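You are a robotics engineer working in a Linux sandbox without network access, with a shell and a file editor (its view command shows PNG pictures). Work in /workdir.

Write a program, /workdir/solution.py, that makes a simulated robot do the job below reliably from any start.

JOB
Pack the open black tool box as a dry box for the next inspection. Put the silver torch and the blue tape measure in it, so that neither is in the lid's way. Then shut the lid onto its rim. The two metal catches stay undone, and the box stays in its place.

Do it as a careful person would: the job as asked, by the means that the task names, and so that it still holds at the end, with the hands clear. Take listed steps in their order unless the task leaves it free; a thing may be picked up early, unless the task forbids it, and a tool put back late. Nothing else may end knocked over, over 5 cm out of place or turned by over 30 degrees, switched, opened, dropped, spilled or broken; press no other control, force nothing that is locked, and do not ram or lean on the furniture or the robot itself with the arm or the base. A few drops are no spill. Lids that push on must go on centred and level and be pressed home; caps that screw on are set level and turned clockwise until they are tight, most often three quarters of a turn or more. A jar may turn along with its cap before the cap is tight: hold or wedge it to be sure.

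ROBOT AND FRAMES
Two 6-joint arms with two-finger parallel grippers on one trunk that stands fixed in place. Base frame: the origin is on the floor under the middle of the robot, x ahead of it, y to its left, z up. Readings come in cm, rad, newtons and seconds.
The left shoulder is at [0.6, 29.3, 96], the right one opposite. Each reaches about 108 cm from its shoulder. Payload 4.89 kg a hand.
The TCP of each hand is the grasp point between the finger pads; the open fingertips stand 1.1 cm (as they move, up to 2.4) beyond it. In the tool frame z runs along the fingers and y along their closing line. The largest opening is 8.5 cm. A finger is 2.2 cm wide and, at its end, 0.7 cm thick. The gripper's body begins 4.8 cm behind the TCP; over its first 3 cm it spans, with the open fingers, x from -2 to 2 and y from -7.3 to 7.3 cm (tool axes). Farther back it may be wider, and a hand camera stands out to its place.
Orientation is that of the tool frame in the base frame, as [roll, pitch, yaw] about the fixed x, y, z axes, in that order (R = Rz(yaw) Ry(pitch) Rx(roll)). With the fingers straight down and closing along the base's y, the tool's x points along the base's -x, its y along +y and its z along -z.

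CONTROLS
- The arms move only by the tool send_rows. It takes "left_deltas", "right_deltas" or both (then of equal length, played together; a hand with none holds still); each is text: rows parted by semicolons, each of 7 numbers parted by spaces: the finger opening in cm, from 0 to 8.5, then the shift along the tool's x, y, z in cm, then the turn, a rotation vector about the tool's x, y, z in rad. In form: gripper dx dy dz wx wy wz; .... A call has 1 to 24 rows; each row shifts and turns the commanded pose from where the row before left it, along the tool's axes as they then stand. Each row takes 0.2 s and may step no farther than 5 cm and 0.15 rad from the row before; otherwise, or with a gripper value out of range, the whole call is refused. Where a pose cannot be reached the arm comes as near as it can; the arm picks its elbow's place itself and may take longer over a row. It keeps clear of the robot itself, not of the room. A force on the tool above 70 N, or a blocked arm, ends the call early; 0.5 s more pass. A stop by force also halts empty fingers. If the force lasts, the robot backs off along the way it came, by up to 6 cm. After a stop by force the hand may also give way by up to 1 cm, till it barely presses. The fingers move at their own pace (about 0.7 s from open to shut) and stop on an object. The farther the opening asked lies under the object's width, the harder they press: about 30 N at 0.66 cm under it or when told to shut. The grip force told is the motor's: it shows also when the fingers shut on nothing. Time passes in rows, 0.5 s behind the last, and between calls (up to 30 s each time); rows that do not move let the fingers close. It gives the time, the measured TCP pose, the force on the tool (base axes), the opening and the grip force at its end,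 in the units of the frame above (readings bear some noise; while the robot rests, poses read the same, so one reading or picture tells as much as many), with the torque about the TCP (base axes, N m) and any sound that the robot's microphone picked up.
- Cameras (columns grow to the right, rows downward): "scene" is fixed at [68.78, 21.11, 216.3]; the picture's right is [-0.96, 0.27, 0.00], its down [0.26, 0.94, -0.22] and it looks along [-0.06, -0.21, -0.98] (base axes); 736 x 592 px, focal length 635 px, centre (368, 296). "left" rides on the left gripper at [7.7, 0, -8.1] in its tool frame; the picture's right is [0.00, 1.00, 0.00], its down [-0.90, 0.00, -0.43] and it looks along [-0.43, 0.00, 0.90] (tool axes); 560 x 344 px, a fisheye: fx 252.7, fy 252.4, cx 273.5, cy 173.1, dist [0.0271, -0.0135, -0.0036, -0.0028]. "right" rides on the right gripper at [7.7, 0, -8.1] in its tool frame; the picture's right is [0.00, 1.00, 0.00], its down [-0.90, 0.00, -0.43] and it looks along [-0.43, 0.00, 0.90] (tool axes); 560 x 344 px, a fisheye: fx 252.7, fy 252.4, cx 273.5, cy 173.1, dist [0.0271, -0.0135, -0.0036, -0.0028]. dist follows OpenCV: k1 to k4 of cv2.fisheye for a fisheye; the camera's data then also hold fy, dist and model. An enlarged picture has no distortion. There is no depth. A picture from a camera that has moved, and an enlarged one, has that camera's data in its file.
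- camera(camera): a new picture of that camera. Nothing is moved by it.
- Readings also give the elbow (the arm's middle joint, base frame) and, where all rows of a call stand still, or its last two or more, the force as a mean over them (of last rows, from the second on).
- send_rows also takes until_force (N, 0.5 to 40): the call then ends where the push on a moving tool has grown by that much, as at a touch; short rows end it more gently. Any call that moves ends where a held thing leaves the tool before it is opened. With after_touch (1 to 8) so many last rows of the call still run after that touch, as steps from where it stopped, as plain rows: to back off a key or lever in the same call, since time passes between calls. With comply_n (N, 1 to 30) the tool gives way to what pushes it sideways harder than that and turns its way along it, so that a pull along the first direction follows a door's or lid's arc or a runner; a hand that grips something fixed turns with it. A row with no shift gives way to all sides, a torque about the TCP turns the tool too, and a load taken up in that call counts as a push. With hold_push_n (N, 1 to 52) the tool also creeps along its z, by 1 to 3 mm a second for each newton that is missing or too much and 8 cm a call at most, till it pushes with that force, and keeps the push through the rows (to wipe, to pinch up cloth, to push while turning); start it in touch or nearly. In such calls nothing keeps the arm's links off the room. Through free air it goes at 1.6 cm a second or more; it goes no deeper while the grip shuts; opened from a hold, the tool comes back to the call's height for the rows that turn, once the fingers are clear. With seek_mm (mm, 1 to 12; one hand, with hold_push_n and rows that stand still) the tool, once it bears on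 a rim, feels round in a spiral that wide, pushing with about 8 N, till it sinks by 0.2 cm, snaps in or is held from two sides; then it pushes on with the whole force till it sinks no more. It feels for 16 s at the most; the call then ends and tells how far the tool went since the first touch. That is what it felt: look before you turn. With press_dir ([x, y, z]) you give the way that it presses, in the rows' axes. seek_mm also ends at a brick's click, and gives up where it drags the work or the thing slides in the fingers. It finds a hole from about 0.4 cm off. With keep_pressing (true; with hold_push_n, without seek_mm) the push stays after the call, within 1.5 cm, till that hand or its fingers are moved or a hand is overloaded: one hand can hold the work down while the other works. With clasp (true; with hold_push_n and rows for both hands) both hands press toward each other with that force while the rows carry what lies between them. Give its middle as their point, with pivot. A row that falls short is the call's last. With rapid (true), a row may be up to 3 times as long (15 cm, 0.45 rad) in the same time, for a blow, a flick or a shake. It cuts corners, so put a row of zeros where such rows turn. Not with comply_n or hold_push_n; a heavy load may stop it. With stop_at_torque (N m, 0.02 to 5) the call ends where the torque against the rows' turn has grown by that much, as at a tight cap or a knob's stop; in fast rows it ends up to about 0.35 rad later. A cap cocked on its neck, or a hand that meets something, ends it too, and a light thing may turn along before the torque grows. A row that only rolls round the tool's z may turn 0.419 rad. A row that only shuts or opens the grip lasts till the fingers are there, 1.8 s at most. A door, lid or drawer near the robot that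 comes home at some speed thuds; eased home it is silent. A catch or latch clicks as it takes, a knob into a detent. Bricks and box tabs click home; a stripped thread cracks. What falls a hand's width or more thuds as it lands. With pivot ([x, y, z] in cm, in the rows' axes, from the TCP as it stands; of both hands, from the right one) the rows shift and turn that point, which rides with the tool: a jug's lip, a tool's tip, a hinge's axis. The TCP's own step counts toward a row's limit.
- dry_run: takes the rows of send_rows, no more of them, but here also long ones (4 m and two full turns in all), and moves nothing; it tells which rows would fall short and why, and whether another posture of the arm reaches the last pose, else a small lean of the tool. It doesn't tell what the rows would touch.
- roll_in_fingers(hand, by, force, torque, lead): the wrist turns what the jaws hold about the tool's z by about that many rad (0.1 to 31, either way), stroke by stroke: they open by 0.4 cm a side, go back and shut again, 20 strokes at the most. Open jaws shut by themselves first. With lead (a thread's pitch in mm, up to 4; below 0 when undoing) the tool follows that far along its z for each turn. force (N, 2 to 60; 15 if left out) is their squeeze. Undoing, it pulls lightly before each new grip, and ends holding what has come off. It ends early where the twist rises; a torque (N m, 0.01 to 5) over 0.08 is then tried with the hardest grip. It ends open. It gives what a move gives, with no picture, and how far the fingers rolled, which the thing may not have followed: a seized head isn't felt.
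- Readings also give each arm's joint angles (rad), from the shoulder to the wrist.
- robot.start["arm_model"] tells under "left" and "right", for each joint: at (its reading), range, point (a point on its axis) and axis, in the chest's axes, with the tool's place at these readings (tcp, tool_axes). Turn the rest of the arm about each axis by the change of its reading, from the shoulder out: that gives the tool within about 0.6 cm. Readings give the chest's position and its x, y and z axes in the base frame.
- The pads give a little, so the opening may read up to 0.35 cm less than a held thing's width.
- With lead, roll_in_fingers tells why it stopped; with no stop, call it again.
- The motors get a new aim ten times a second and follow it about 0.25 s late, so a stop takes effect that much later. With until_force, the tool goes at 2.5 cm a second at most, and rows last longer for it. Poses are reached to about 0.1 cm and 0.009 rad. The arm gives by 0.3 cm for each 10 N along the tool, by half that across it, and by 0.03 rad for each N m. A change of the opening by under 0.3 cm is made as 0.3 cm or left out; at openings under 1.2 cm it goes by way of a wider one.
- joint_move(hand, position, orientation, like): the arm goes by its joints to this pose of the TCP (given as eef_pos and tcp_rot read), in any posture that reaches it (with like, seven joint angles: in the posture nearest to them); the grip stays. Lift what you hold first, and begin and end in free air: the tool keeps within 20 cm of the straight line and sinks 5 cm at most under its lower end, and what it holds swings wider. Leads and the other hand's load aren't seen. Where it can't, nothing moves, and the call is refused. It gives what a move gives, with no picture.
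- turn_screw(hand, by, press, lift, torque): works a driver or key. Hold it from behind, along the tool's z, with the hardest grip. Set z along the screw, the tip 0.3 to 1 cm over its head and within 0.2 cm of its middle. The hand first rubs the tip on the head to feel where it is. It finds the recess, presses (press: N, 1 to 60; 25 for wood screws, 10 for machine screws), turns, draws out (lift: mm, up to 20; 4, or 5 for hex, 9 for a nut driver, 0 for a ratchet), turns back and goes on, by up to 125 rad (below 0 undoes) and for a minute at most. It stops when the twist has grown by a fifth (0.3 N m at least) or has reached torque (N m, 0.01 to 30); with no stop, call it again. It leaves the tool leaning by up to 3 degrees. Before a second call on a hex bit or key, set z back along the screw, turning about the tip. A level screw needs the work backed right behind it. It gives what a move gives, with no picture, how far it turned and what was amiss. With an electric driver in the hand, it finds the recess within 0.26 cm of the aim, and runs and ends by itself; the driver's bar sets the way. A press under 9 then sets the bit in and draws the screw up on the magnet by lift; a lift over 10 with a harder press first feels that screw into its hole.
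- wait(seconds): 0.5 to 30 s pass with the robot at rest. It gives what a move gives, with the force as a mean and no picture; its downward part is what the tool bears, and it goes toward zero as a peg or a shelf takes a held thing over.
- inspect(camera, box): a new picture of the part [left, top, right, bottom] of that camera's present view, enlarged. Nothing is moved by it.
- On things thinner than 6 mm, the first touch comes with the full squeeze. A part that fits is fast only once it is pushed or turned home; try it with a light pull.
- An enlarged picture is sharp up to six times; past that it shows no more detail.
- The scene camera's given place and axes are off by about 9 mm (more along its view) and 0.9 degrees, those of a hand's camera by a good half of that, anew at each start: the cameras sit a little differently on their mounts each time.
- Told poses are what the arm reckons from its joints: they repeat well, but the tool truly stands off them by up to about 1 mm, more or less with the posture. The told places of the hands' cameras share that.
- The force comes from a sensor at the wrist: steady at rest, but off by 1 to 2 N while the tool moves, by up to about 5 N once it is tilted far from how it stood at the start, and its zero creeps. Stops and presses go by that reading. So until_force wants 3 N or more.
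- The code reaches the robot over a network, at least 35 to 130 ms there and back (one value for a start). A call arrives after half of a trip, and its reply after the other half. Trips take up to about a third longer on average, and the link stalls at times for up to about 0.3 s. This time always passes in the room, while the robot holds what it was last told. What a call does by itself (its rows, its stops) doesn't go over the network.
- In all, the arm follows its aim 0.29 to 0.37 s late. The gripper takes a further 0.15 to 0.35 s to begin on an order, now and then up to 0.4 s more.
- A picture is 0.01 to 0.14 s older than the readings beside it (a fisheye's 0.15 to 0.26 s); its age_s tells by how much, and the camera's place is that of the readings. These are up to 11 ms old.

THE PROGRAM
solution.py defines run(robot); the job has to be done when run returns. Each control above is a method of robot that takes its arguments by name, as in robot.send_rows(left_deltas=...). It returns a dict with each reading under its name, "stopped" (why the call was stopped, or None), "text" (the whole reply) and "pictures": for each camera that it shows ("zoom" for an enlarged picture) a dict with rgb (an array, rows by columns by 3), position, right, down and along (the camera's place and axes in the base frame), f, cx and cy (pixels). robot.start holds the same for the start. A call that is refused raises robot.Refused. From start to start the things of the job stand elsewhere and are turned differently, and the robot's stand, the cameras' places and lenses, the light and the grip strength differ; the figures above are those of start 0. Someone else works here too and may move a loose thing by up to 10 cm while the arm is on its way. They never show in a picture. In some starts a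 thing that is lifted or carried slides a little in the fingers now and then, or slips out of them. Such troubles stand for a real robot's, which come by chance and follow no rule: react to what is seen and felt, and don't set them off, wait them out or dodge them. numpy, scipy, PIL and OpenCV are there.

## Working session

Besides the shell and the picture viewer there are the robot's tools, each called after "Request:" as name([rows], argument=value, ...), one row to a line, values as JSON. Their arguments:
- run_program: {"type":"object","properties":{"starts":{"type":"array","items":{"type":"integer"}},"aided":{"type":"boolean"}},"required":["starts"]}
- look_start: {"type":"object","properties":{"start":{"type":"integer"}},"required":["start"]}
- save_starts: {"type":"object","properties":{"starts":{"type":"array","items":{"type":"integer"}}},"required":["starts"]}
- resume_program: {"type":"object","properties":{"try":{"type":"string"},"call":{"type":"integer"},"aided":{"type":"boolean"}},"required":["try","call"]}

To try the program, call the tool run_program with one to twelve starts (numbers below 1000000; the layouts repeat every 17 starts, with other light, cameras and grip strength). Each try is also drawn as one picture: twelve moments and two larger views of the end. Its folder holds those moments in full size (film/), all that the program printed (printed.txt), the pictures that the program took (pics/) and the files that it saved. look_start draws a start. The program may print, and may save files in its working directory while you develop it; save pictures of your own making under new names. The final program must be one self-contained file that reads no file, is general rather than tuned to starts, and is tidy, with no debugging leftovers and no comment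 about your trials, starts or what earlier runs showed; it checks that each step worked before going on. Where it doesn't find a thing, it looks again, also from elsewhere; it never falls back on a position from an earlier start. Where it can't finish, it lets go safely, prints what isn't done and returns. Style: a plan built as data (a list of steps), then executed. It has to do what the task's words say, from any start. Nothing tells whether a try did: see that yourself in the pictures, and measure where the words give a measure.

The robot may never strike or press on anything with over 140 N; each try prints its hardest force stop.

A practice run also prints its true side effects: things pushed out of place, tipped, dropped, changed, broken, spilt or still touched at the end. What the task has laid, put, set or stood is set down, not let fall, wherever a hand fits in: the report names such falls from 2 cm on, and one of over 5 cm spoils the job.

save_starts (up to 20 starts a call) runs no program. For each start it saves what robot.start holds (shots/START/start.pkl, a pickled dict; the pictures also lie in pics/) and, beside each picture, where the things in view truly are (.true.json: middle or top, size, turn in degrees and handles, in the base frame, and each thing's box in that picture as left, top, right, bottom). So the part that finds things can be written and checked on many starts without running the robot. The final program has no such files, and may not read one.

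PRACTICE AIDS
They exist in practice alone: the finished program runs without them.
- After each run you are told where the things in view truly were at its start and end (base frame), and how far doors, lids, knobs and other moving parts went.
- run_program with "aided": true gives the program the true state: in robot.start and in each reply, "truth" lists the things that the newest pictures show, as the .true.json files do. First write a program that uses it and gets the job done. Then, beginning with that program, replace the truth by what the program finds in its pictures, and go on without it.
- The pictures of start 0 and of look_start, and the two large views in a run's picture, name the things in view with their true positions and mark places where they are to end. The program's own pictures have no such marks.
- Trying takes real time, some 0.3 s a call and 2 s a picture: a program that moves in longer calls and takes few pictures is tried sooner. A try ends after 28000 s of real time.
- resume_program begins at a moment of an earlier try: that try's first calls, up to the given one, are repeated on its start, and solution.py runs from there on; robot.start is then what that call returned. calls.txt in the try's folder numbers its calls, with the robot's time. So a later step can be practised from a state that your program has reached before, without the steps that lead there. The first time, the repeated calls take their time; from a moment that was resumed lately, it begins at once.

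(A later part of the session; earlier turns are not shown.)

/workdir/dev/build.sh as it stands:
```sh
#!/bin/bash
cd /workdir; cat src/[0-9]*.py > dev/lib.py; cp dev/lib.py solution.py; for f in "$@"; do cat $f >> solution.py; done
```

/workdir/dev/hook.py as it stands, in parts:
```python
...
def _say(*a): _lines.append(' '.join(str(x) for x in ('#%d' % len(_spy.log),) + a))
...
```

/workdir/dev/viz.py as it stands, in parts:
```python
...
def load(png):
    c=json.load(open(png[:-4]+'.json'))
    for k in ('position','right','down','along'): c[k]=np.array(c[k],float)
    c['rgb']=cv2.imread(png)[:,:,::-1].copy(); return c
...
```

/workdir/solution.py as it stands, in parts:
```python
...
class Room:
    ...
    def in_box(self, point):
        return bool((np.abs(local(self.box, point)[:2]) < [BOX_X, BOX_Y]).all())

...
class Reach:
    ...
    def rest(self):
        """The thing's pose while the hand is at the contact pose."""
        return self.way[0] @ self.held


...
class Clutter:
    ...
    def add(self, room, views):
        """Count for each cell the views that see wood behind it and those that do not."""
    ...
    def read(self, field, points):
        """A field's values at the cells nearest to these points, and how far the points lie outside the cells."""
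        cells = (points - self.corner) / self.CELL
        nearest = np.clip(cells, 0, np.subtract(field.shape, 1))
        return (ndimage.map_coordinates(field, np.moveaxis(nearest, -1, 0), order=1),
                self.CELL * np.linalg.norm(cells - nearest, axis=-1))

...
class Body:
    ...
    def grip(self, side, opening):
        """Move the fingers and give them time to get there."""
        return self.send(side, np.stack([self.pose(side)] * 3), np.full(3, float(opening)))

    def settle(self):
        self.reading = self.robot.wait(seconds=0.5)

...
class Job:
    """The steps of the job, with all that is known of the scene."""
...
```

```bash
cd /workdir; cat src/70_body.py src/75_eyes.py src/80_job.py
```

```text
# ---------------------------------------------------------------- moving

ROWS_A_CALL = 24


def paced(poses, openings, step, angle):
    """The way through these poses, cut into even rows of at most this step and angle."""
    moves = np.linalg.inv(poses[:-1]) @ poses[1:]
    spins = Rotation.from_matrix(moves[:, :3, :3]).as_rotvec()
    rows = np.maximum(np.linalg.norm(moves[:, :3, 3], axis=1) / step, np.linalg.norm(spins, axis=1) / angle)
    rows = np.concatenate([[0], np.cumsum(np.maximum(rows, np.abs(np.diff(openings))) + 1e-6)])
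    at = np.interp(np.linspace(0, rows[-1], int(np.ceil(rows[-1])) + 1)[1:], rows, np.arange(len(poses)))
    leg = np.minimum(at.astype(int), len(moves) - 1)
    part = (at - leg)[:, None]
    return (poses[leg] @ frame(part * moves[leg, :3, 3], Rotation.from_rotvec(part * spins[leg]).as_matrix()),
            np.interp(at, np.arange(len(poses)), openings))


class Body:
    """The robot's arms: their readings, and moves along given tool poses."""

    def __init__(self, robot, room):
        self.robot, self.room, self.reading = robot, room, robot.start
        self.arms = {side: Arm(side, robot.start) for side in SIDES}
        self.asked = dict.fromkeys(SIDES, FULL_OPENING)
        self.trails = {side: [] for side in SIDES}
        for side in SIDES:
            self.note_rest(side)

    def note_rest(self, side):
        """Tell the room where this arm waits while the other works."""
        hand = carried(self.pose(side), np.array([[0, 0, -4, 7.0], [2, 0, -13, 8.0]]))
        self.room.arms[side] = np.vstack([self.arms[side].forward(self.joints(side))[1][::2], hand])

    def pose(self, side):
        return frame(self.reading[side + "_eef_pos"], Rotation.from_euler("xyz", self.reading[side + "_tcp_rot"]).as_matrix())

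    def joints(self, side):
        return np.delete(self.reading[side + "_joint angles"], 2)

    def width(self, side):
        return self.reading[side + "_grip_width"]

    def holds(self, side, width):
        """Whether the fingers press on something about this wide."""
        return self.asked[side] == 0 and abs(self.width(side) - width) < 0.45 + 0.12 * width

    def balls(self):
        """Balls that fill both arms and hands."""
        return np.vstack([part for side, arm in self.arms.items() for part in (
            arm.forward(self.joints(side))[1], carried(self.pose(side), hand_balls(self.width(side))))])

    def send(self, side, poses, openings, **options):
        """One call that takes the tool through these poses, a row each; gives why it was stopped, or None."""
        moves = np.linalg.inv(np.concatenate([self.pose(side)[None], poses[:-1]])) @ poses
        rows = np.column_stack([openings, moves[:, :3, 3], Rotation.from_matrix(moves[:, :3, :3]).as_rotvec()])
        text = "; ".join(" ".join(f"{value:.4f}" for value in row) for row in rows)
        self.reading = self.robot.send_rows(**{side + "_deltas": text}, **options)
        self.asked[side] = openings[-1]
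        return self.reading["stopped"]

    def follow(self, side, poses, openings=None, step=3.5, angle=0.12, **options):
        """Take the tool through these poses; gives why it was stopped, or None."""
        poses = np.concatenate([self.pose(side)[None], np.reshape(poses, (-1, 4, 4))])
        openings = np.broadcast_to(self.asked[side] if openings is None else openings, len(poses) - 1)
        poses, openings = paced(poses, np.concatenate([openings[:1], openings]), step, angle)
        poses, openings = np.concatenate([poses, poses[-1:]]), np.append(openings, openings[-1])
        for part in np.array_split(np.arange(len(poses)), -(-len(poses) // ROWS_A_CALL)):
            stopped = self.send(side, poses[part], openings[part], **options)
            if stopped or np.linalg.norm(self.pose(side)[:3, 3] - poses[part[-1], :3, 3]) > 1.2:
                return stopped or "fell short"
        return None

    def grip(self, side, opening):
        """Move the fingers and give them time to get there."""
        return self.send(side, np.stack([self.pose(side)] * 3), np.full(3, float(opening)))

    def settle(self):
        self.reading = self.robot.wait(seconds=0.5)

    def glide(self, side, goal, load=None):
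        """Go to a pose in free air by a free route; gives why it was stopped, or None."""
        arm = self.arms[side]
        way = RoadMap(self.room, arm, self.joints(side), arm.inverse(goal), self.width(side), load).route(self.trails[side])
        if way is None:
            return "no free route"
        self.trails[side] += list(way[::10])
        return self.follow(side, arm.forward(way[1:])[0], step=3.5 if load is None else 2.5, angle=0.12 if load is None else 0.1)

    def park(self, side):
        """Take a hand out of the way, beside its shoulder."""
        home = frame([28, 50, 130] * self.arms[side].mirror, np.diag([-1.0, 1, -1]))
        if np.linalg.norm(self.pose(side)[:3, 3] - home[:3, 3]) > 2:
            stopped = self.glide(side, home) and self.glide(side, home)
            if stopped:
                raise Trouble(f"the {side} arm did not get out of the way ({stopped})")
            self.note_rest(side)
            self.trails[side].clear()

    def travel(self, side, goal, load=None):
        """Glide to a pose once the other arm is out of the way."""
        self.park(SIDES[side == "left"])
        return self.glide(side, goal, load)


# ---------------------------------------------------------------- looking

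GAZE = unit([-0.2, 0, 1])     # in the tool frame: the middle of what its camera sees beside the fingers


def viewpoints(room, arm, target, distances, unhidden):
    """Tool poses in free air from which the arm's camera sees a point, and the cost of each."""
    far, tilt, bearing, spin = grid(distances, np.radians([8, 22, 35, 48]), np.radians(np.arange(0, 360, 30)),
                                    np.radians(np.arange(0, 360, 30))).T
    sight = np.column_stack([np.sin(tilt) * np.cos(bearing), np.sin(tilt) * np.sin(bearing), -np.cos(tilt)])
    axes = axes_from(sight, np.column_stack([np.cos(spin), np.sin(spin), 0 * spin])) @ axes_from(GAZE, np.eye(3)[0]).T
    poses = frame(target - far[:, None] * sight - axes @ CAMERA_IN_TOOL[:3, 3], axes)
    hands = carried(poses, hand_balls(FULL_OPENING))
    roomy = (hands[..., 2] - hands[..., 3]).min(-1) > room.bench + CRUISE
    roomy &= (room.gap(hands, arm.side).min(-1) > 5) & (np.abs(poses[:, 1, 3]) < 62) & (poses[:, 0, 3] > 25)
    if unhidden:
        rays = target - np.linspace(0.1, 1, 40)[:, None, None] * far[:, None] * sight
        roomy &= room.box_distance(rays).min(0) > 1.5
    cost = room.strain(arm, poses[roomy, None], FULL_OPENING)
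    return poses[roomy][cost < 0.5], (cost + 1.2 * tilt[roomy] ** 2)[cost < 0.5]


class Eyes:
    """The cameras, with what has been learnt about their mounts."""

    def __init__(self, body):
        self.body = body
        self.mounts = {"scene": Mount([0.9, 0.9, 1.3], 0.9), **{side: Mount([0.5, 0.5, 0.5], 0.5) for side in SIDES}}

    def first_views(self):
        return [View(self.body.robot.start["pictures"][camera], mount, self.body.balls())
                for camera, mount in self.mounts.items()]

    def look(self, camera):
        self.body.settle()
        return View(self.body.robot.camera(camera=camera)["pictures"][camera], self.mounts[camera], self.body.balls())

    def look_round(self, side, target, distances, count, unhidden=False):
        """Views of a point by one hand's camera, from places and with turns as unlike as the arm allows."""
        arm, views, taken = self.body.arms[side], [], []
        poses, cost = viewpoints(self.body.room, arm, target, distances, unhidden)
        for _ in range(min(count, len(poses))):
            worth = -cost - 0.05 * np.abs(arm.inverse(poses) - self.body.joints(side)).sum(-1)
            if taken:
                worth += np.min([np.linalg.norm(poses[:, :3, 3] - pose[:3, 3], axis=1).clip(0, 30) / 30
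                                 + np.linalg.norm(poses[:, :3, 0] - pose[:3, 0], axis=1).clip(0, 1.5) for pose in taken], 0)
            taken.append(poses[np.argmax(worth)])
            if not self.body.travel(side, taken[-1]):
                views.append(self.look(side))
        return views


# ---------------------------------------------------------------- the job

BENCH_TILES = grid([56, 82], [-52, -26, 0, 26, 52])
SEARCH_ROUNDS = ([], [(62, -35), (62, 35)], [(70, -55), (70, -15), (70, 15), (70, 55)])     # where the hands go to look
BOX_FITS = 0.5     # share of the box's outline that has to be found in the pictures
TOUCH = 8          # newtons
LID_PACES = {"reach": dict(step=1.0, until_force=TOUCH), "hook": dict(step=0.4, until_force=25),
             "swing": dict(step=0.8, angle=0.05, until_force=25), "land": dict(step=0.15, until_force=TOUCH),
             "leave": dict(step=1.0)}


def nearer_side(point):
    return SIDES[int(point[1] < 0)]


class Job:
    """The steps of the job, with all that is known of the scene."""

    def __init__(self, robot):
        self.room = Room()
        self.body = Body(robot, self.room)
        self.eyes = Eyes(self.body)
        self.survey = []     # the views from which the box was measured
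        self.laid = set()    # the things that a hand has set down in the box

    def clear_hands(self):
        for side in SIDES:
            self.body.park(side)

    # ---- the box

    def measure_box(self):
        """Find the box from afar, then fit it and the cameras' mounts to views from several sides."""
        room, eyes = self.room, self.eyes
        views = eyes.first_views()
        room.box, support = find_box(views, eyes.mounts.values())
        self.clear_hands()
        views.append(eyes.look("scene"))
        for distances in ([40, 48], [56, 62]):
            if support < BOX_FITS + 0.1:
                views += [view for side in SIDES for view in eyes.look_round(side, np.array([70, 0, room.bench]), [68], 2)]
                room.box, support = find_box(views, eyes.mounts.values())
            if support >= BOX_FITS:
                for side in SIDES:
                    views += eyes.look_round(side, placed(room.box, [[0, 3, 10]])[0], distances, 3)
                room.box, support = fit_box(views, room.box, LID_OPEN, (2, 1.2, 0.6, 0.3, 0.3), eyes.mounts.values())
            if support >= BOX_FITS:
                self.survey = views
                return
        raise Trouble("the open box was not found")

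    def box_has_moved(self, *cameras):
        """Whether fresh views show the open box off its known place; if so, the new place is noted."""
        room, views = self.room, [self.eyes.look(camera) for camera in cameras]
        here = outline_support(views, room.box, LID_OPEN)
        box, there = fit_box(views, room.box, LID_OPEN, (2, 1, 0.5, 0.3))
        if max(here, there) < BOX_FITS:
            box, there = max((fit_box(views, guess, LID_OPEN, (4, 3, 2, 1, 0.5)) for guess in [box] + box_guesses(views)),
                             key=lambda fit: fit[1])
        if there < max(here + 0.15, BOX_FITS) or np.abs(placed(box - room.box, [[20, 0, 0], [-20, 0, 0]])).max() < 0.4:
            return False
        room.box = box
        print("The box has been moved.")
        return True

    # ---- finding the things

    def find_things(self):
        close = [view for name in FORMS for view in self.locate(name, self.survey)]
        self.room.clutter = Clutter(self.room, self.survey + close)

    def locate(self, name, views):
        """Find a thing on the bench or in the box, and make sure of it from near by; gives the near views."""
        room, eyes = self.room, self.eyes
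        room.things.pop(name, None)
        for stations in SEARCH_ROUNDS:
            if stations:
                views = [view for x, y in stations
                         for view in eyes.look_round(nearer_side([x, y]), np.array([x, y, room.bench]), [40, 48], 2)]
            candidates = find_thing(room, views, name, BENCH_TILES, 14, False)
            candidates += find_thing(room, views, name, placed(room.box, [[-9, 0, 0], [9, 0, 0]]), 12, True)
            tried = []
            for seen in sorted(candidates, key=lambda seen: -seen.score):
                if seen.score < 0.5 * seen.form.sure or any(np.linalg.norm(seen.place - place) < 8 for place in tried):
                    continue
                tried.append(seen.place)
                close = eyes.look_round(nearer_side(seen.place), seen.place + 2 * UP, [25, 32, 40], 2, True)
                in_box = room.in_box(seen.place)
                for view in reversed(close):
                    if self.note(name, find_thing(room, [view], name, [seen.place], 13, in_box)[0], in_box):
                        return close
        raise Trouble(f"the {name} was not found")

    def note(self, name, seen, in_box):
        """Take a sighting for the thing's pose if it is sure and lies on the right side of the box's walls."""
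        if not seen.sure or self.room.in_box(seen.place) != in_box:
            return False
        self.room.things[name] = seen
        return True

    def confirm(self, name, view, expected):
        return self.note(name, find_again(self.room, view, name, expected), self.room.in_box(expected.place))

    def search_again(self, name):
        self.clear_hands()
        self.box_has_moved("scene")
        self.room.clutter.add(self.room, self.locate(name, [self.eyes.look("scene")]))

    # ---- packing

    def is_packed(self, name):
        return name in self.laid and self.room.in_box(self.room.things[name].place)

    def pack_next(self):
        """Put one more thing into the box; the one on its open side had best go first, which makes room there."""
        room = self.room
        waiting = sorted((name for name in FORMS if not self.is_packed(name)),
                         key=lambda name: local(room.box, room.things[name].place)[1])
        for _ in range(12):
            if not waiting or any(self.is_packed(name) for name in waiting):
                return
            move = plan_packing(room, self.body.arms, waiting)
            if move is None:
                for name in waiting:
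                    self.search_again(name)
                    if room.in_box(room.things[name].place):
                        self.laid.add(name)     # it has slipped into the box, to where no hand fits in
            elif not self.move_thing(move.name, move.pick, move.drop):
                self.search_again(move.name)
        if not any(self.is_packed(name) for name in waiting):
            raise Trouble(f"no way was found to bring the {' or the '.join(waiting)} into the box")

    def move_thing(self, name, pick, drop):
        """One go at a planned move; gives whether it is known afterwards where the thing is.

        The hand looks at the thing from a little way off, and again with the fingers round it. If that leaves
        a doubt, it draws back for a better look before it grips.
        """
        body, room, side = self.body, self.room, pick.side
        known = False
        if not (body.travel(side, pick.way[-1]) or body.follow(side, pick.way[:WAY_POSES - 1:-1], pick.opening, until_force=TOUCH)):
            for looked_twice in (False, True):
                planned = room.things[name]
                seen = find_again(room, self.eyes.look(side), name, planned)
                known = self.note(name, seen, room.in_box(planned.place))
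                if not seen.bears_out(planned) or not self.adjust(name, pick, planned):
                    break
                known, seen = False, room.things[name]
                if body.follow(side, pick.way[WAY_POSES::-1], until_force=TOUCH):
                    break
                if looked_twice or find_again(room, self.eyes.look(side), name, seen).bears_out(seen):
                    body.grip(side, 0)
                    if body.holds(side, pick.hold.width):
                        return self.deliver(name, pick, drop)
                    break
                body.follow(side, pick.way[1:WAY_POSES + 1], step=1.5)
        if not known:
            room.bumps.append(pick.way[0])
        self.back_out(pick)
        return known

    def adjust(self, name, pick, planned):
        """Shift a pick-up to where the thing was last seen; gives whether its way is still free."""
        way = self.room.things[name].pose @ np.linalg.inv(planned.pose) @ pick.way
        if self.room.strain(self.body.arms[pick.side], way[None], pick.opening, ignore=name)[0] > pick.cost + 0.7:
            return False
        pick.way = way
        return True

    def back_out(self, reach):
        """If the hand is on this way, open it and take it back along the way to free air."""
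        body, side = self.body, reach.side
        distance = np.linalg.norm(reach.way[:, :3, 3] - body.pose(side)[:3, 3], axis=1)
        if distance.min() < 5:
            if body.asked[side] < reach.opening:
                body.grip(side, reach.opening)
            body.follow(side, reach.way[min(distance.argmin() + 1, len(distance) - 1):], step=1.5)

    def deliver(self, name, pick, drop):
        """Carry the gripped thing to its rest and set it down; gives whether it was then seen there."""
        body, room, side = self.body, self.room, pick.side
        form = room.things.pop(name).form
        load, for_box = carried(pick.held, form.balls), room.in_box(drop.rest[:3, 3])
        self.laid.discard(name)
        body.follow(side, pick.way[1:], step=1.2)
        for tries_left in range(5, -1, -1):
            if not body.holds(side, pick.hold.width):
                break
            if not body.travel(side, drop.way[-1], load) and not self.box_has_moved(side, "scene") and self.set_down(drop):
                if room.in_box(drop.rest[:3, 3]):
                    self.laid.add(name)
                self.back_out(drop)
                return self.confirm(name, self.eyes.look(side), Sighting(form, drop.rest))
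            arm = body.arms[side]
            rests = rests_in_box(room, arm, form) if for_box else rests_on_bench(room, body.arms, name, form)
            drop = plan_set_down(room, arm, name, form, pick.hold, pick.held, *rests, body.joints(side))
            if drop is None or tries_left < 3:
                drop = pick     # back to where it was taken
        if body.holds(side, pick.hold.width):
            raise Trouble(f"the {name} could not be set down")
        print(f"The {name} has slipped out of the fingers.")
        body.grip(side, pick.opening)
        return False

    def set_down(self, drop):
        """Lower the held thing till it bears on the ground; gives whether it does, and else goes up again."""
        body, side, contact = self.body, drop.side, drop.way[0]
        body.follow(side, np.concatenate([drop.way[:0:-1], shifted(contact, np.outer([0.9, -1.5], UP))]), step=0.5, until_force=11)
        off = body.pose(side)[:3, 3] - contact[:3, 3]
        if body.holds(side, drop.hold.width):
            if np.linalg.norm(off) < 2.5:
                return True
            self.room.bumps.append(contact)
        body.follow(side, drop.way[drop.way[:, 2, 3] >= min(contact[2, 3] + off[2], drop.way[-1, 2, 3])], step=1.5)
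        return False

    def check_contents(self):
        """See from above that both things lie on the box's floor, well under its rim; pack again what does not."""
        for _ in range(3):
            missed = [name for name in FORMS if not self.lies_on_floor(name)]
            if not missed:
                return
            for name in missed:
                self.search_again(name)
            for _ in missed:
                self.pack_next()
        raise Trouble(f"the {missed[0]} is not seen on the box's floor")

    def lies_on_floor(self, name):
        seen = self.room.things[name]
        views = self.eyes.look_round(nearer_side(seen.place), seen.place + 2 * UP, [32, 40], 1, True)
        return any(self.confirm(name, view, seen) for view in views) and self.is_packed(name)

    # ---- the lid

    def shut_lid(self):
        """Ease the lid down and see that it lies on the rim; if it still stands open, try another way."""
        body, room, eyes = self.body, self.room, self.eyes
        for _ in range(6):
            plan = plan_lid(room, body.arms)
            if plan is None:
                raise Trouble("neither arm has a free way to shut the lid")
            side, way = plan
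            if body.travel(side, way[0].poses[0]):
                room.bumps.append(way[0].poses[-1])
                self.clear_hands()
                continue
            if self.box_has_moved(side, "scene"):
                continue
            self.lead_lid(side, way)
            room.lid = measure_lid([eyes.look(side), eyes.look("scene")], room.box)[0]
            views = eyes.look_round(side, placed(room.box, [[0, -4, 12]])[0], [40, 48], 2)
            room.lid, room.box, support = measure_lid(views + [eyes.look("scene")], room.box)
            if room.lid == 0 and support > 0.7 * BOX_FITS:
                return
            if room.lid < LID_OPEN:
                raise Trouble("the lid is not seen to lie on its rim")
            room.bumps.append(way[0].poses[-1])
        raise Trouble("the lid still stands open")

    def lead_lid(self, side, way):
        """Go along a way that shuts the lid; if something is amiss before the lid is down, take the hand back."""
        body, offset = self.body, np.zeros(3)
        for number, stretch in enumerate(way):
            if stretch.kind in LID_PACES:
                amiss = body.follow(side, shifted(stretch.poses, offset), stretch.openings, **LID_PACES[stretch.kind])
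            else:
                amiss = body.grip(side, stretch.openings[-1])
            if stretch.kind == "pinch":
                amiss = not body.holds(side, BAR_WIDTH)
            elif stretch.kind == "reach":
                amiss = self.box_has_moved(side, "scene") or amiss
            elif stretch.kind == "land":
                offset = body.pose(side)[:3, 3] - stretch.poses[-1, :3, 3]
            if amiss and stretch.angles[-1] > 0:
                self.retrace(side, way[:number + 1])
                return

    def retrace(self, side, way):
        """Go back along these stretches, from wherever the hand has got to in the last."""
        body = self.body
        for stretch in reversed(way):
            reached = np.linalg.norm(stretch.poses[:, :3, 3] - body.pose(side)[:3, 3], axis=1).argmin()
            if stretch.kind in LID_PACES:
                body.follow(side, stretch.poses[reached::-1], stretch.openings[reached::-1], step=0.8, angle=0.05)
            else:
                body.grip(side, stretch.openings[0])

    def let_go(self):
        """Lower whatever a hand still holds till it bears on something, open that hand, and take both clear."""
        body = self.body
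        for side in SIDES:
            if body.asked[side] == 0 and body.width(side) > 0.5:
                above = body.pose(side)
                if not body.follow(side, shifted(above, (self.room.bench - above[2, 3]) * UP), step=0.5, until_force=TOUCH):
                    return
                body.grip(side, min(body.width(side) + 1.8, FULL_OPENING))
                body.follow(side, above, step=1.5)
        self.clear_hands()


PLAN = [
    ("find and measure the open box", Job.measure_box),
    ("find the torch and the tape measure", Job.find_things),
    ("put the first of the two into the box", Job.pack_next),
    ("put the second into the box", Job.pack_next),
    ("see that both lie inside, under the rim", Job.check_contents),
    ("shut the lid onto its rim", Job.shut_lid),
    ("take the hands clear", Job.clear_hands),
]


def run(robot):
    job = Job(robot)
    for number, (label, step) in enumerate(PLAN):
        try:
            step(job)
        except (Trouble, robot.Refused) as trouble:
            print(f"Stopped: {trouble}. Not done: " + "; ".join(label for label, _ in PLAN[number:]) + ".")
            try:
                job.let_go()
            except (Trouble, robot.Refused) as further:
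                print(f"The hands are not clear: {further}.")
            return
        print(f"Done: {label}.")
```

```bash
cd /workdir; for s in 36 45 46; do echo "=== $s"; grep -v "follow None" runs/017_start$s/trace.txt | cut -c1-150; done
```

```text
=== 36
#27 measure_box [70.48  5.58 92.86] -103.2 0.90
#27 Done: find and measure the open box.
#33 locate spot torc [ 57.7 -48.6  92.9] yaw 64 form 0 score 0.86
#40 locate spot tape [57.2 42.8 92.9] yaw 90 form 0 score 0.86
#40 Done: find the torch and the tape measure.
#40 plan_packing tape left hold 0 cost 0.10+0.22 to [75.2 16.8 93.3]
#44 find_again spot tape [57.2 44.2 92.9] yaw 86 form 0 score 0.70 off 1.4 -4
#47 find_again spot tape [56.6 46.2 92.9] yaw 107 form 0 score 0.45 off 2.1 21
#50 find_again spot tape [57.2 43.8 92.9] yaw 88 form 0 score 0.72 off 0.4 2
#52 grip width 3.19
#60 set_down True off [ 0.02 -0.01  0.05]
#64 find_again spot tape [75.2 16.4 93.3] yaw 47 form 0 score 1.26 off 0.4 -0
#64 Done: put the first of the two into the box.
#64 plan_packing torc right hold 0 cost 0.00+0.49 to [69.1 -0.3 93.3]
#69 find_again spot torc [ 57.9 -48.2  92.9] yaw 64 form 0 score 0.87 off 0.4 -0
#70 follow stopped in row 3 ( F [-0.3, -0.1, 1.4] w 5.61 lid [105.0]
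#71 move_thing False
#82 locate spot torc [ 57.1 -56.9  92.9] yaw 54 form 0 score 0.88
#82 plan_packing torc right hold 0 cost 0.00+0.54 to [69.1 -0.3 93.3]
#86 find_again spot torc [ 57.1 -56.9  92.9] yaw 54 form 0 score 0.88 off 0.0 -0
#89 find_again spot torc [ 57.1 -56.9  92.9] yaw 54 form 0 score 0.83 off 0.0 -0
#90 grip width 2.97
#99 set_down True off [ 0.05 -0.06  0.07]
#103 find_again spot torc [68.9 -0.3 93.3] yaw 107 form 0 score 1.00 off 0.2 -0
#103 Done: put the second into the box.
#106 find_again spot torc [69.3 -0.5 93.3] yaw 107 form 0 score 1.00 off 0.4 -0
#110 find_again spot tape [75.  16.4 93.3] yaw 49 form 0 score 1.47 off 0.2 2
#110 Done: see that both lie inside, under the rim.
#110 plan_lid left hook
#131 measure_lid 0 shift [ 0.03 -0.02] support 0.79
#140 measure_lid 0 shift [-0.02 -0.02] support 0.90
#140 Done: shut the lid onto its rim.
#141 Done: take the hands clear.
=== 45
#26 measure_box [63.18 -3.2  93.14] -120.7 0.88
#26 Done: find and measure the open box.
#32 locate spot torc [ 63.3 -40.6  93.1] yaw 79 form 0 score 0.85
#39 locate spot tape [64.8 24.7 93.1] yaw -94 form 0 score 0.58
#39 Done: find the torch and the tape measure.
#39 plan_packing tape left hold 0 cost 0.11+0.33 to [68.   0.9 93.5]
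#44 find_again spot tape [64.8 24.5 93.1] yaw -94 form 0 score 0.63 off 0.2 0
#47 find_again spot tape [64.8 25.7 93.1] yaw -112 form 0 score 0.34 off 1.2 -18
#50 find_again spot tape [64.8 24.5 93.1] yaw -94 form 0 score 0.62 off 0.0 0
#52 grip width 3.20
#53 [stopped] stopped in row 8 (left hand): the held thing left the tool; the commanded pose is now the 
#53 The tape measure has slipped out of the fingers.
#54 move_thing False
#65 locate spot tape [64.9 25.8 93.1] yaw -92 form 0 score 0.46
#65 plan_packing tape left hold 0 cost 0.02+0.34 to [68.   0.9 93.5]
#70 find_again spot tape [64.9 25.6 93.1] yaw -88 form 0 score 0.60 off 0.2 4
#73 find_again spot tape [64.5 26.3 93.1] yaw -108 form 0 score 0.35 off 0.7 -20
#76 find_again spot tape [64.9 25.6 93.1] yaw -88 form 0 score 0.60 off 0.0 0
#78 grip width 3.20
#86 set_down True off [-0.02  0.04  0.53]
#90 find_again spot tape [67.8  0.9 93.5] yaw -76 form 0 score 1.02 off 0.2 0
#90 Done: put the first of the two into the box.
#90 plan_packing torc right hold 0 cost 0.00+0.29 to [60.1 -8.4 93.5]
#95 find_again spot torc [ 63.3 -40.6  93.1] yaw 79 form 0 score 0.88 off 0.0 -0
#98 find_again spot torc [ 63.3 -40.6  93.1] yaw 79 form 0 score 0.79 off 0.0 -0
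#99 grip width 2.95
#100 [stopped] stopped in row 14 (right hand): the held thing left the tool; the commanded pose is now th
#100 The torch has slipped out of the fingers.
#101 move_thing False
#112 locate spot torc [ 63.8 -50.4  93.1] yaw 45 form 0 score 0.82
#112 plan_packing torc right hold 0 cost 0.00+0.34 to [60.1 -8.4 93.5]
#116 find_again spot torc [ 63.6 -50.4  93.1] yaw 45 form 0 score 0.84 off 0.2 -0
#119 find_again spot torc [ 62.2 -51.8  93.1] yaw 47 form 0 score 0.70 off 2.0 2
#122 find_again spot torc [ 63.6 -50.6  93.1] yaw 45 form 0 score 0.83 off 0.2 -0
#124 grip width 2.95
#132 set_down True off [ 0.04 -0.06  0.13]
#136 find_again spot torc [59.9 -8.  93.5] yaw 89 form 0 score 1.33 off 0.4 -0
#136 Done: put the second into the box.
#139 find_again spot torc [59.9 -8.  93.5] yaw 89 form 0 score 1.13 off 0.0 -0
#143 find_again spot tape [67.8  1.1 93.5] yaw -76 form 0 score 1.26 off 0.2 0
#143 Done: see that both lie inside, under the rim.
#143 plan_lid left hook
#164 measure_lid 0 shift [-0.06  0.02] support 0.81
#173 measure_lid 0 shift [-0.03 -0.04] support 0.95
#173 Done: shut the lid onto its rim.
#174 Done: take the hands clear.
=== 46
#26 measure_box [60.08  7.21 93.12] -86.2 0.94
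#26 Done: find and measure the open box.
#32 locate spot torc [ 64.2 -44.8  93.1] yaw 2 form 0 score 0.82
#39 locate spot tape [63.  37.4 93.1] yaw 120 form 0 score 0.65
#39 Done: find the torch and the tape measure.
#39 plan_packing torc right hold 0 cost 0.00+0.40 to [60.5  1.2 93.5]
#44 find_again spot torc [ 64.4 -44.8  93.1] yaw 2 form 0 score 0.81 off 0.2 -0
#47 find_again spot torc [ 63.2 -45.1  93.1] yaw -0 form 0 score 0.68 off 1.2 -2
#48 grip width 2.94
#49 [stopped] stopped in row 5 (right hand): the held thing left the tool; the commanded pose is now the
#49 The torch has slipped out of the fingers.
#50 move_thing False
#61 locate spot torc [ 63.8 -45.1  93.1] yaw 2 form 0 score 0.83
#61 plan_packing torc right hold 0 cost 0.00+0.40 to [60.5  1.2 93.5]
#65 find_again spot torc [ 63.8 -45.1  93.1] yaw 4 form 0 score 0.82 off 0.0 2
#68 find_again spot torc [ 62.6 -45.3  93.1] yaw 2 form 0 score 0.66 off 1.2 -2
#69 grip width 2.94
#71 [stopped] stopped in row 8 (right hand): the held thing left the tool; the commanded pose is now the
#71 glide stopped in row 8 (right hand): the held thing left the tool; the commanded pose is now the measured one
#71 The torch has slipped out of the fingers.
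#72 move_thing False
#83 locate spot torc [ 62.4 -31.7  93.1] yaw 24 form 0 score 0.87
#83 plan_packing torc right hold 0 cost 0.00+0.30 to [60.5  1.2 93.5]
#87 find_again spot torc [ 62.4 -31.9  93.1] yaw 24 form 0 score 0.85 off 0.2 -0
#90 find_again spot torc [ 61.  -32.5  93.1] yaw 24 form 0 score 0.60 off 1.5 -0
#93 find_again spot torc [ 62.4 -31.9  93.1] yaw 24 form 0 score 0.85 off 0.0 -0
#95 grip width 2.94
#103 set_down True off [ 0.02  0.02 -0.02]
#107 find_again spot torc [60.5  1.6 93.5] yaw 66 form 0 score 1.24 off 0.4 2
#107 Done: put the first of the two into the box.
#107 plan_packing tape left hold 0 cost 0.00+0.15 to [57.5 16.1 93.5]
#112 find_again spot tape [62.6 37.  93.1] yaw 108 form 0 score 0.82 off 0.6 -12
#115 find_again spot tape [62.8 36.8 93.1] yaw 114 form 0 score 1.13 off 0.3 6
#116 grip width 3.20
#124 set_down True off [ 0.01 -0.06  0.02]
#128 find_again spot tape [57.5 16.1 93.5] yaw 49 form 0 score 1.37 off 0.0 -0
#128 Done: put the second into the box.
#131 find_again spot torc [60.3  1.4 93.5] yaw 66 form 0 score 1.14 off 0.3 -0
#134 find_again spot tape [57.5 16.3 93.5] yaw 47 form 0 score 1.20 off 0.2 -2
#134 Done: see that both lie inside, under the rim.
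#134 plan_lid left hook
#155 measure_lid 0 shift [-0.13 -0.03] support 0.68
#164 measure_lid 0 shift [-0.03 -0.03] support 0.99
#164 Done: shut the lid onto its rim.
#165 Done: take the hands clear.
```

```bash
cd /workdir; cat > dev/fault_drop.py <<'EOF'


# ---- dev fault: each thing falls out of the fingers once above the box
_dropped = set()
_deliver = Job.deliver
_cur = [None]
def _deliver2(s, name, pick, drop):
    _cur[0] = name
    return _deliver(s, name, pick, drop)
Job.deliver = _deliver2
_set_down = Job.set_down
def _set_down2(s, drop):
    if _cur[0] not in _dropped and s.room.in_box(drop.rest[:3, 3]):
        _dropped.add(_cur[0])
        s.body.grip(drop.side, 8.5); s.body.grip(drop.side, 0); s.body.settle()
        _say('[fault] dropped', _cur[0])
        return False
    return _set_down(s, drop)
Job.set_down = _set_down2
_run0 = run
def run(robot):
    _dropped.clear(); _run0(robot)
EOF
dev/build.sh dev/hook.py dev/fault_drop.py; python -c "import ast;ast.parse(open('solution.py').read())"
```

```text
(no output)
```

Request:
run_program(starts=[0,3,9,10], aided=true)

```text
start 0: the program ran to its end; ended at 397 s after 181 calls; force stops 0; side effects: torch was dropped, not set down; tape measure was dropped, not set down; torch was let fall 16 cm into its place; tape measure was let fall 15 cm into its place; picture: runs/018_start0/film.png
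truly, at the start (base frame, cm): torch middle [71.0, -37.2, 95.2], turned 143.0 degrees; tool box middle [72.6, -3.0, 99.1], turned -88.0 degrees; tape measure middle [61.6, 36.6, 96.3], turned -46.0 degrees; tool box lid middle [90.6, -2.4, 114.8], turned to 105.0 degrees (shut 0.0, open 105.0); right tool box catch middle [59.9, -14.6, 101.4], turned to 90.0 degrees (shut 0.0, open 90.0); left tool box catch middle [59.2, 7.7, 101.4], turned to 90.0 degrees (shut 0.0, open 90.0)
truly, at the end (base frame, cm): torch middle [73.4, -9.5, 95.5], turned 120.0 degrees; tool box middle [72.6, -3.0, 99.1], turned -88.0 degrees; tape measure middle [74.8, 6.1, 96.7], turned -43.0 degrees; tool box lid middle [72.7, -3.0, 109.8], turned to -0.0 degrees (shut 0.0, open 105.0)
truly, parts that move: tool box lid turns from 0 (shut) to 105 (open) degrees: 105 at the start, -0 to 105 on the way, -0 at the end; right tool box catch turns from 0 (shut) to 90 (open) degrees: 90 at the start, 90 to 90 on the way, 90 at the end; left tool box catch turns from 0 (shut) to 90 (open) degrees: 90 at the start, 90 to 90 on the way, 90 at the end; kitchen scale tare button slides from 0 (shut) to 2 (open) mm: -0 at the start, -0 to -0 on the way, -0 at the end; camera box inner flap turns from 0 (shut) to 150 (open) degrees: 93 at the start, 93 to 93 on the way, 93 at the end; camera box dust flap turns from 0 (shut) to 140 (open) degrees: 88.8 at the start, 88.8 to 88.8 on the way, 88.8 at the end; recorder power button slides from 0 (shut) to 2 (open) mm: -0 at the start, -0 to -0 on the way, -0 at the end; camera box end flap turns from 0 (shut) to 160 (open) degrees: 90 at the start, 90 to 90 on the way, 90 at the end
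#54 [!] heard: thud
#56 [fault] dropped tape measure
#56 The tape measure has slipped out of the fingers.
#57 move_thing False
#108 [fault] dropped torch
#108 The torch has slipped out of the fingers.
#109 move_thing False
cpu 25.7 #181 Done: take the hands clear.

start 3: the program ran to its end; ended at 405 s after 186 calls; force stops 0; side effects: tape measure was dropped, not set down; tape measure was let fall 15 cm into its place; picture: runs/018_start3/film.png
truly, at the start (base frame, cm): torch middle [60.5, -24.3, 95.2], turned 19.0 degrees; tool box middle [67.6, 2.0, 99.1], turned -90.0 degrees; tape measure middle [74.3, 31.0, 96.3], turned -65.0 degrees; tool box lid middle [85.6, 2.0, 114.8], turned to 105.0 degrees (shut 0.0, open 105.0); right tool box catch middle [54.5, -9.2, 101.4], turned to 90.0 degrees (shut 0.0, open 90.0)
truly, at the end (base frame, cm): tool box middle [67.6, 2.0, 99.1], turned -90.0 degrees; tool box lid middle [67.7, 2.0, 109.8], turned to -0.0 degrees (shut 0.0, open 105.0)
truly, parts that move: tool box lid turns from 0 (shut) to 105 (open) degrees: 105 at the start, -0 to 105 on the way, -0 at the end; right tool box catch turns from 0 (shut) to 90 (open) degrees: 90 at the start, 90 to 90 on the way, 90 at the end; left tool box catch turns from 0 (shut) to 90 (open) degrees: 90 at the start, 90 to 90 on the way, 90 at the end; kitchen scale tare button slides from 0 (shut) to 2 (open) mm: -0 at the start, -0 to -0 on the way, -0 at the end; long carton flap turns from 0 (shut) to 150 (open) degrees: 104.9 at the start, 104.9 to 104.9 on the way, 104.9 at the end; meter power button slides from 0 (shut) to 2 (open) mm: -0 at the start, -0 to -0 on the way, -0 at the end
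#56 [!] heard: thud
#58 [fault] dropped torch
#58 The torch has slipped out of the fingers.
#59 move_thing False
#110 [!] heard: thud
#112 [fault] dropped tape measure
#112 The tape measure has slipped out of the fingers.
#113 move_thing False
cpu 24.5 #186 Done: take the hands clear.

start 9: the program ran to its end; ended at 307 s after 139 calls; force stops 0; side effects: tape measure was dropped, not set down; tape measure was let fall 14 cm into its place; picture: runs/018_start9/film.png
truly, at the start (base frame, cm): torch middle [59.9, -29.0, 95.2], turned 19.0 degrees; tool box middle [68.4, -7.6, 99.1], turned 177.0 degrees; tape measure middle [76.8, 16.7, 96.3], turned -58.0 degrees; tool box lid middle [67.4, -25.6, 114.8], turned to 105.0 degrees (shut 0.0, open 105.0); right tool box catch middle [58.0, 6.1, 101.4], turned to 90.0 degrees (shut 0.0, open 90.0)
truly, at the end (base frame, cm): torch middle [59.9, -29.0, 95.2], turned 19.0 degrees; tool box middle [68.4, -7.6, 99.1], turned 177.0 degrees; tape measure middle [59.3, -9.1, 96.7], turned -64.0 degrees; tool box lid middle [67.4, -25.6, 114.8], turned to 105.0 degrees (shut 0.0, open 105.0)
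truly, parts that move: tool box lid turns from 0 (shut) to 105 (open) degrees: 105 at the start, 105 to 105 on the way, 105 at the end; right tool box catch turns from 0 (shut) to 90 (open) degrees: 90 at the start, 90 to 90 on the way, 90 at the end; left tool box catch turns from 0 (shut) to 90 (open) degrees: 90 at the start, 90 to 90 on the way, 90 at the end; kitchen scale tare button slides from 0 (shut) to 2 (open) mm: -0 at the start, -0 to -0 on the way, -0 at the end; recorder power button slides from 0 (shut) to 2 (open) mm: -0 at the start, -0 to -0 on the way, -0 at the end; camera power button slides from 0 (shut) to 2 (open) mm: -0 at the start, -0 to -0 on the way, -0 at the end; camera light button slides from 0 (shut) to 2 (open) mm: -0 at the start, -0 to -0 on the way, -0 at the end; long carton flap turns from 0 (shut) to 150 (open) degrees: 104.9 at the start, 104.9 to 104.9 on the way, 104.9 at the end
#54 [!] heard: thud
#56 [fault] dropped tape measure
#56 The tape measure has slipped out of the fingers.
#57 move_thing False
#93 set_down False off [ 0.01  0.02 15.94]
#101 set_down False off [ 0.04 -0.03 15.9 ]
#109 set_down False off [-0.07 -0.03 15.93]
#117 set_down False off [ 0.02 -0.02 15.88]
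#125 set_down False off [-0.04 -0.01 15.82]
#133 set_down False off [-0.    0.01 15.87]
#133 Stopped: the tape measure could not be set down. Not done: put the first of the two into the box; put the second into the box; see that both lie inside, under the rim; shut the lid onto its rim; take the hands clear.
#135 follow stopped in row 5 ( F [0.1, -0.5, -0.3] w 3.21 lid [105.0]
cpu 36.4 #135 follow stopped in row 5 ( F [0.1, -0.5, -0.3] w 3.21 lid [105.0]

start 10: the program ran to its end; ended at 369 s after 178 calls; force stops 0; side effects: torch was dropped, not set down; tape measure was dropped, not set down; torch was let fall 14 cm into its place; tape measure was let fall 13 cm into its place; picture: runs/018_start10/film.png
truly, at the start (base frame, cm): torch middle [66.8, -40.9, 95.2], turned 105.0 degrees; tool box middle [61.2, 10.3, 99.1], turned 87.0 degrees; tape measure middle [66.2, 39.1, 96.3], turned -152.0 degrees; tool box lid middle [43.3, 11.1, 114.8], turned to 105.0 degrees (shut 0.0, open 105.0)
truly, at the end (base frame, cm): tool box middle [60.9, 10.2, 99.1], turned 87.0 degrees; tool box lid middle [60.9, 10.2, 109.8], turned to -0.0 degrees (shut 0.0, open 105.0)
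truly, parts that move: tool box lid turns from 0 (shut) to 105 (open) degrees: 105 at the start, -0 to 105 on the way, -0 at the end; left tool box catch turns from 0 (shut) to 90 (open) degrees: 90 at the start, 90 to 90 on the way, 90 at the end; right tool box catch turns from 0 (shut) to 90 (open) degrees: 90 at the start, 90 to 90 on the way, 90 at the end; kitchen scale tare button slides from 0 (shut) to 2 (open) mm: -0 at the start, -0 to -0 on the way, -0 at the end; recorder power button slides from 0 (shut) to 2 (open) mm: -0 at the start, -0 to -0 on the way, -0 at the end; record button slides from 0 (shut) to 2 (open) mm: -0 at the start, -0 to -0 on the way, -0 at the end; stop button slides from 0 (shut) to 2 (open) mm: -0 at the start, -0 to -0 on the way, -0 at the end; camera box end flap turns from 0 (shut) to 160 (open) degrees: 90 at the start, 90 to 90 on the way, 90 at the end
#55 [!] heard: thud
#57 [fault] dropped torch
#57 The torch has slipped out of the fingers.
#58 move_thing False
#84 [!] heard: thud
#86 [fault] dropped tape measure
#86 The tape measure has slipped out of the fingers.
#87 move_thing False
#161 follow stopped in row 18  F [-0.1, -0.1, 0.2] w 1.36 lid [-0.0]
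#167 measure_lid 5 shift [ 0.17 -0.39] support 0.49
cpu 27.9 #178 Done: take the hands clear.
```

```bash
cd /workdir; sed -n 8,40p runs/018_start9/trace.txt | cut -c1-150; python - <<'EOF'
import pickle, numpy as np
st, log = pickle.load(open('runs/018_start9/log.pkl','rb'))
for i in list(range(80, 96))+list(range(132,len(log))):
    n, kw, r = log[i]
    if n!='send_rows': print(i+1, n); continue
    side = 'left' if 'left_deltas' in kw else 'right'
    print(i+1, side, len(kw[side+'_deltas'].split(';')), {k:v for k,v in kw.items() if 'deltas' not in k}, r[side+'_eef_pos'], r[side+'_ft_force'], r[side+'_grip_width'], (r['stopped'] or '')[:230])
print(log[91][2]['text'][:1500])
EOF
```

```text
#46 find_again spot tape [77.2 16.1 93. ] yaw -56 form 0 score 0.55 off 0.4 2
#47 grip width 3.21
#54 [!] heard: thud
#55 grip width 0.00
#56 [fault] dropped tape measure
#56 The tape measure has slipped out of the fingers.
#57 move_thing False
#70 locate spot tape [59.3 -9.2 93.4] yaw -62 form 0 score 1.06
#70 plan_packing tape left hold 0 cost 0.01+0.03 to [59.3 -9.4 93.4]
#76 find_again spot tape [59.5 -9.2 93.4] yaw -62 form 0 score 1.15 off 0.2 0
#79 find_again spot tape [ 60.9 -13.2  93.4] yaw 112 form 0 score 0.94 off 4.3 174
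#82 find_again spot tape [59.5 -9.4 93.4] yaw -64 form 0 score 1.14 off 0.2 -2
#84 grip width 3.21
#93 set_down False off [ 0.01  0.02 15.94]
#101 set_down False off [ 0.04 -0.03 15.9 ]
#109 set_down False off [-0.07 -0.03 15.93]
#117 set_down False off [ 0.02 -0.02 15.88]
#125 set_down False off [-0.04 -0.01 15.82]
#133 set_down False off [-0.    0.01 15.87]
#133 Stopped: the tape measure could not be set down. Not done: put the first of the two into the box; put the second into the box; see that both lie 
#135 follow stopped in row 5 ( F [0.1, -0.5, -0.3] w 3.21 lid [105.0]
81 wait
82 camera
83 left 4 {'until_force': 8} [59.33, -9.17, 97.63] [0.0, 0.4, 0.6] 5.97 
84 left 3 {} [59.32, -9.18, 97.64] [-0.3, 0.0, 0.6] 3.21 
85 left 15 {} [59.38, -9.17, 113.41] [0.1, -0.3, -2.7] 3.21 
86 left 2 {} [59.26, -9.19, 113.58] [0.6, 0.3, -2.7] 3.21 
87 wait
88 camera
89 wait
90 camera
91 left 18 {'until_force': 11} [59.23, -9.13, 104.54] [0.4, 0.2, -2.1] 3.21 
92 left 18 {'until_force': 11} [59.28, -9.16, 101.37] [0.8, 0.0, -1.6] 3.21 stopped in row 9 (left hand): the force on the tool changed by as much as was asked; the commanded pose now lies on the row's line, as far along as the tool got
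93 left 10 {} [59.25, -9.15, 113.54] [0.3, -0.1, -3.0] 3.21 
94 left 12 {} [59.51, -9.22, 113.49] [0.1, -0.5, -2.4] 3.21 
95 wait
96 camera
133 left 9 {} [59.36, -9.16, 113.47] [0.5, -0.2, -2.1] 3.21 
134 left 21 {'until_force': 8} [59.4, -9.16, 102.97] [0.5, -0.2, -1.6] 3.21 
135 left 21 {'until_force': 8} [59.33, -9.12, 102.0] [0.1, -0.5, -0.3] 3.21 stopped in row 5 (left hand): the force on the tool changed by as much as was asked; the commanded pose now lies on the row's line, as far along as the tool got
136 left 3 {} [59.32, -9.12, 102.0] [0.1, -0.6, 1.3] 5.07 
137 left 9 {} [59.41, -9.21, 113.42] [0.1, -0.6, -0.5] 5.07 
138 left 13 {} [58.15, 32.02, 127.63] [0.0, -1.0, -0.3] 5.07 
139 left 12 {} [27.96, 49.79, 129.94] [0.6, -0.9, 0.0] 5.04 
time_s: 211.7
left_eef_pos: [59.28, -9.16, 101.37]
left_tcp_rot: [3.138, 0.0, 2.03]
left_ft_force: [0.8, 0.0, -1.6]
left_ft_torque: [-0.01, 0.09, 0.03]
left_grip_width: 3.21
left_gripper_force: 27.1
left_joint angles: [0.583, 0.595, 0.0, 1.121, 1.717, 1.573, -0.529]
left_elbow: [25.51, 28.29, 131.2]
right_eef_pos: [28.02, -49.99, 130.07]
right_tcp_rot: [3.142, -0.007, 3.139]
right_ft_force: [-0.4, 0.1, -0.8]
right_ft_torque: [-0.01, -0.05, 0.01]
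right_grip_width: 8.52
right_gripper_force: 0.0
right_joint angles: [-0.949, -0.565, 0.0, 1.527, 0.958, 1.576, -0.948]
right_elbow: [-6.68, -23.11, 131.88]
left joints allow a turn about the tool's z of: [2.443, -3.491]
chest position: [0.01, 0.01, 95.99]
chest axes: [[1.0, 0.0, -0.0001], [0.0, 1.0, 0.0], [0.0001, 0.0, 1.0]]
stopped in row 9 (left hand): the force on the tool changed by as much as was asked; the commanded pose now lies on the row's line, as far along as the tool got
```

```bash
cd /workdir; python - <<'EOF'
import pickle, numpy as np
from PIL import Image
st, log = pickle.load(open('runs/018_start9/log.pkl','rb'))
for i in range(83, 136):
    n, kw, r = log[i]
    tr = [ (t['middle'], t.get('turn')) for t in r.get('truth', []) if t['name']=='tape measure']
    if r.get('stopped') or n=='camera' or i<87: print(i+1, n, r.get('left_eef_pos'), tr)
ims=[]
for i in range(45, 136):
    n, kw, r = log[i]
    if n=='camera' and kw['camera']=='left': ims.append((i+1, r['pictures']['left']['rgb']))
print([i for i,_ in ims])
sel=[im for i,im in ims if i in (50,52,82,88,96,128)][:4]
Image.fromarray(np.vstack([np.hstack(sel[:2]), np.hstack(sel[2:4])])).save('view/a.png')
EOF
```

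```text
Traceback (most recent call last):
  File "<stdin>", line 6, in <module>
KeyError: 'middle'
```

View /workdir/view/a.png

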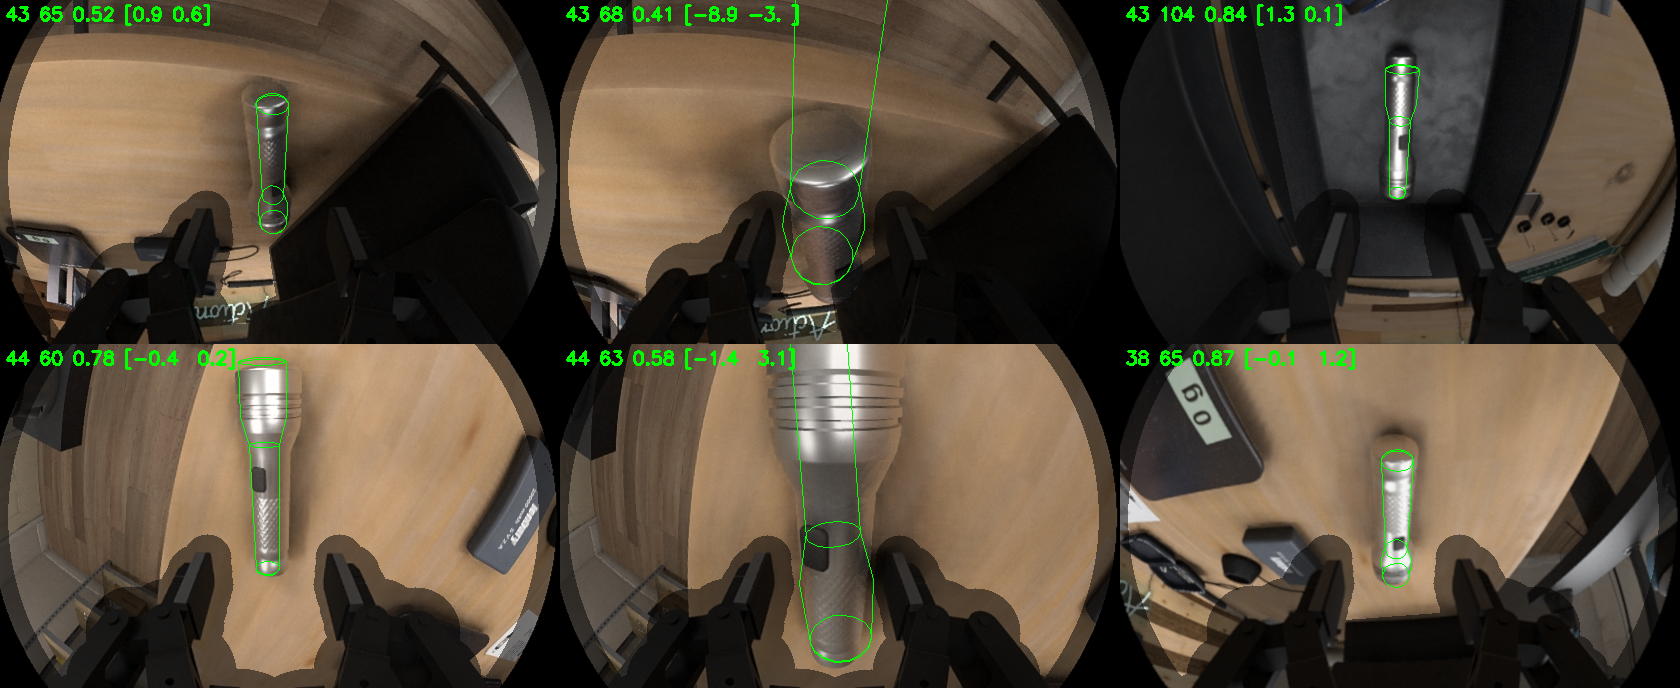

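```bash
cd /workdir; python - <<'EOF'
import pickle, numpy as np
from PIL import Image
st, log = pickle.load(open('runs/018_start9/log.pkl','rb'))
first=True
for i in range(83, 138):
    n, kw, r = log[i]
    tr = [t for t in r.get('truth', []) if t['name']=='tape measure']
    if tr and first: print(tr[0]); first=False
    if r.get('stopped') or (n=='camera' and kw['camera']=='left') or i<87: print(i+1, n, r.get('left_eef_pos'), [[t[k] for k in t if 'middle' in k or 'size' in k or 'turn' in k] for t in tr])
ims=[]
for i in range(45, 136):
    n, kw, r = log[i]
    if n=='camera' and kw['camera']=='left': ims.append((i+1, r['pictures']['left']['rgb']))
print([i for i,_ in ims])
sel=[im for i,im in ims if i in (51,52,53,82,88,96,128)][:4]
Image.fromarray(np.vstack([np.hstack(sel[:2]), np.hstack(sel[2:4])])).save('view/b.png')
EOF
```

```text
{'name': 'tape measure', 'centre': [59.3, -9.1, 96.7], 'size': [7.2, 3.2, 6.7], 'yaw': -64.0, 'tilt': 0, 'foot_top_z': [93.4, 100.1]}
84 send_rows [59.32, -9.18, 97.64] [[[7.2, 3.2, 6.7]]]
85 send_rows [59.38, -9.17, 113.41] [[[7.2, 3.2, 6.7]]]
86 send_rows [59.26, -9.19, 113.58] [[[7.2, 3.2, 6.7]]]
87 wait [59.26, -9.2, 113.57] [[[7.2, 3.2, 6.7]]]
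88 camera None [[[7.2, 3.2, 6.7]]]
92 send_rows [59.28, -9.16, 101.37] [[[7.2, 3.2, 6.7]]]
96 camera None [[[7.2, 3.2, 6.7]]]
100 send_rows [59.46, -9.2, 101.37] [[[7.2, 3.2, 6.7]]]
104 camera None [[[7.2, 3.2, 6.7]]]
108 send_rows [59.76, -7.33, 102.0] [[[7.2, 3.2, 6.7]]]
112 camera None [[[7.2, 3.2, 6.7]]]
116 send_rows [65.67, -7.71, 102.01] [[[7.2, 3.2, 6.7]]]
120 camera None [[[7.2, 3.2, 6.7]]]
124 send_rows [59.35, -9.18, 102.01] [[[7.2, 3.2, 6.7]]]
128 camera None [[[7.2, 3.2, 6.7]]]
132 send_rows [59.35, -9.15, 101.99] [[[7.2, 3.2, 6.7]]]
135 send_rows [59.33, -9.12, 102.0] [[[7.2, 3.2, 6.7]]]
[46, 51, 76, 79, 82, 88, 96, 104, 112, 120, 128]
```

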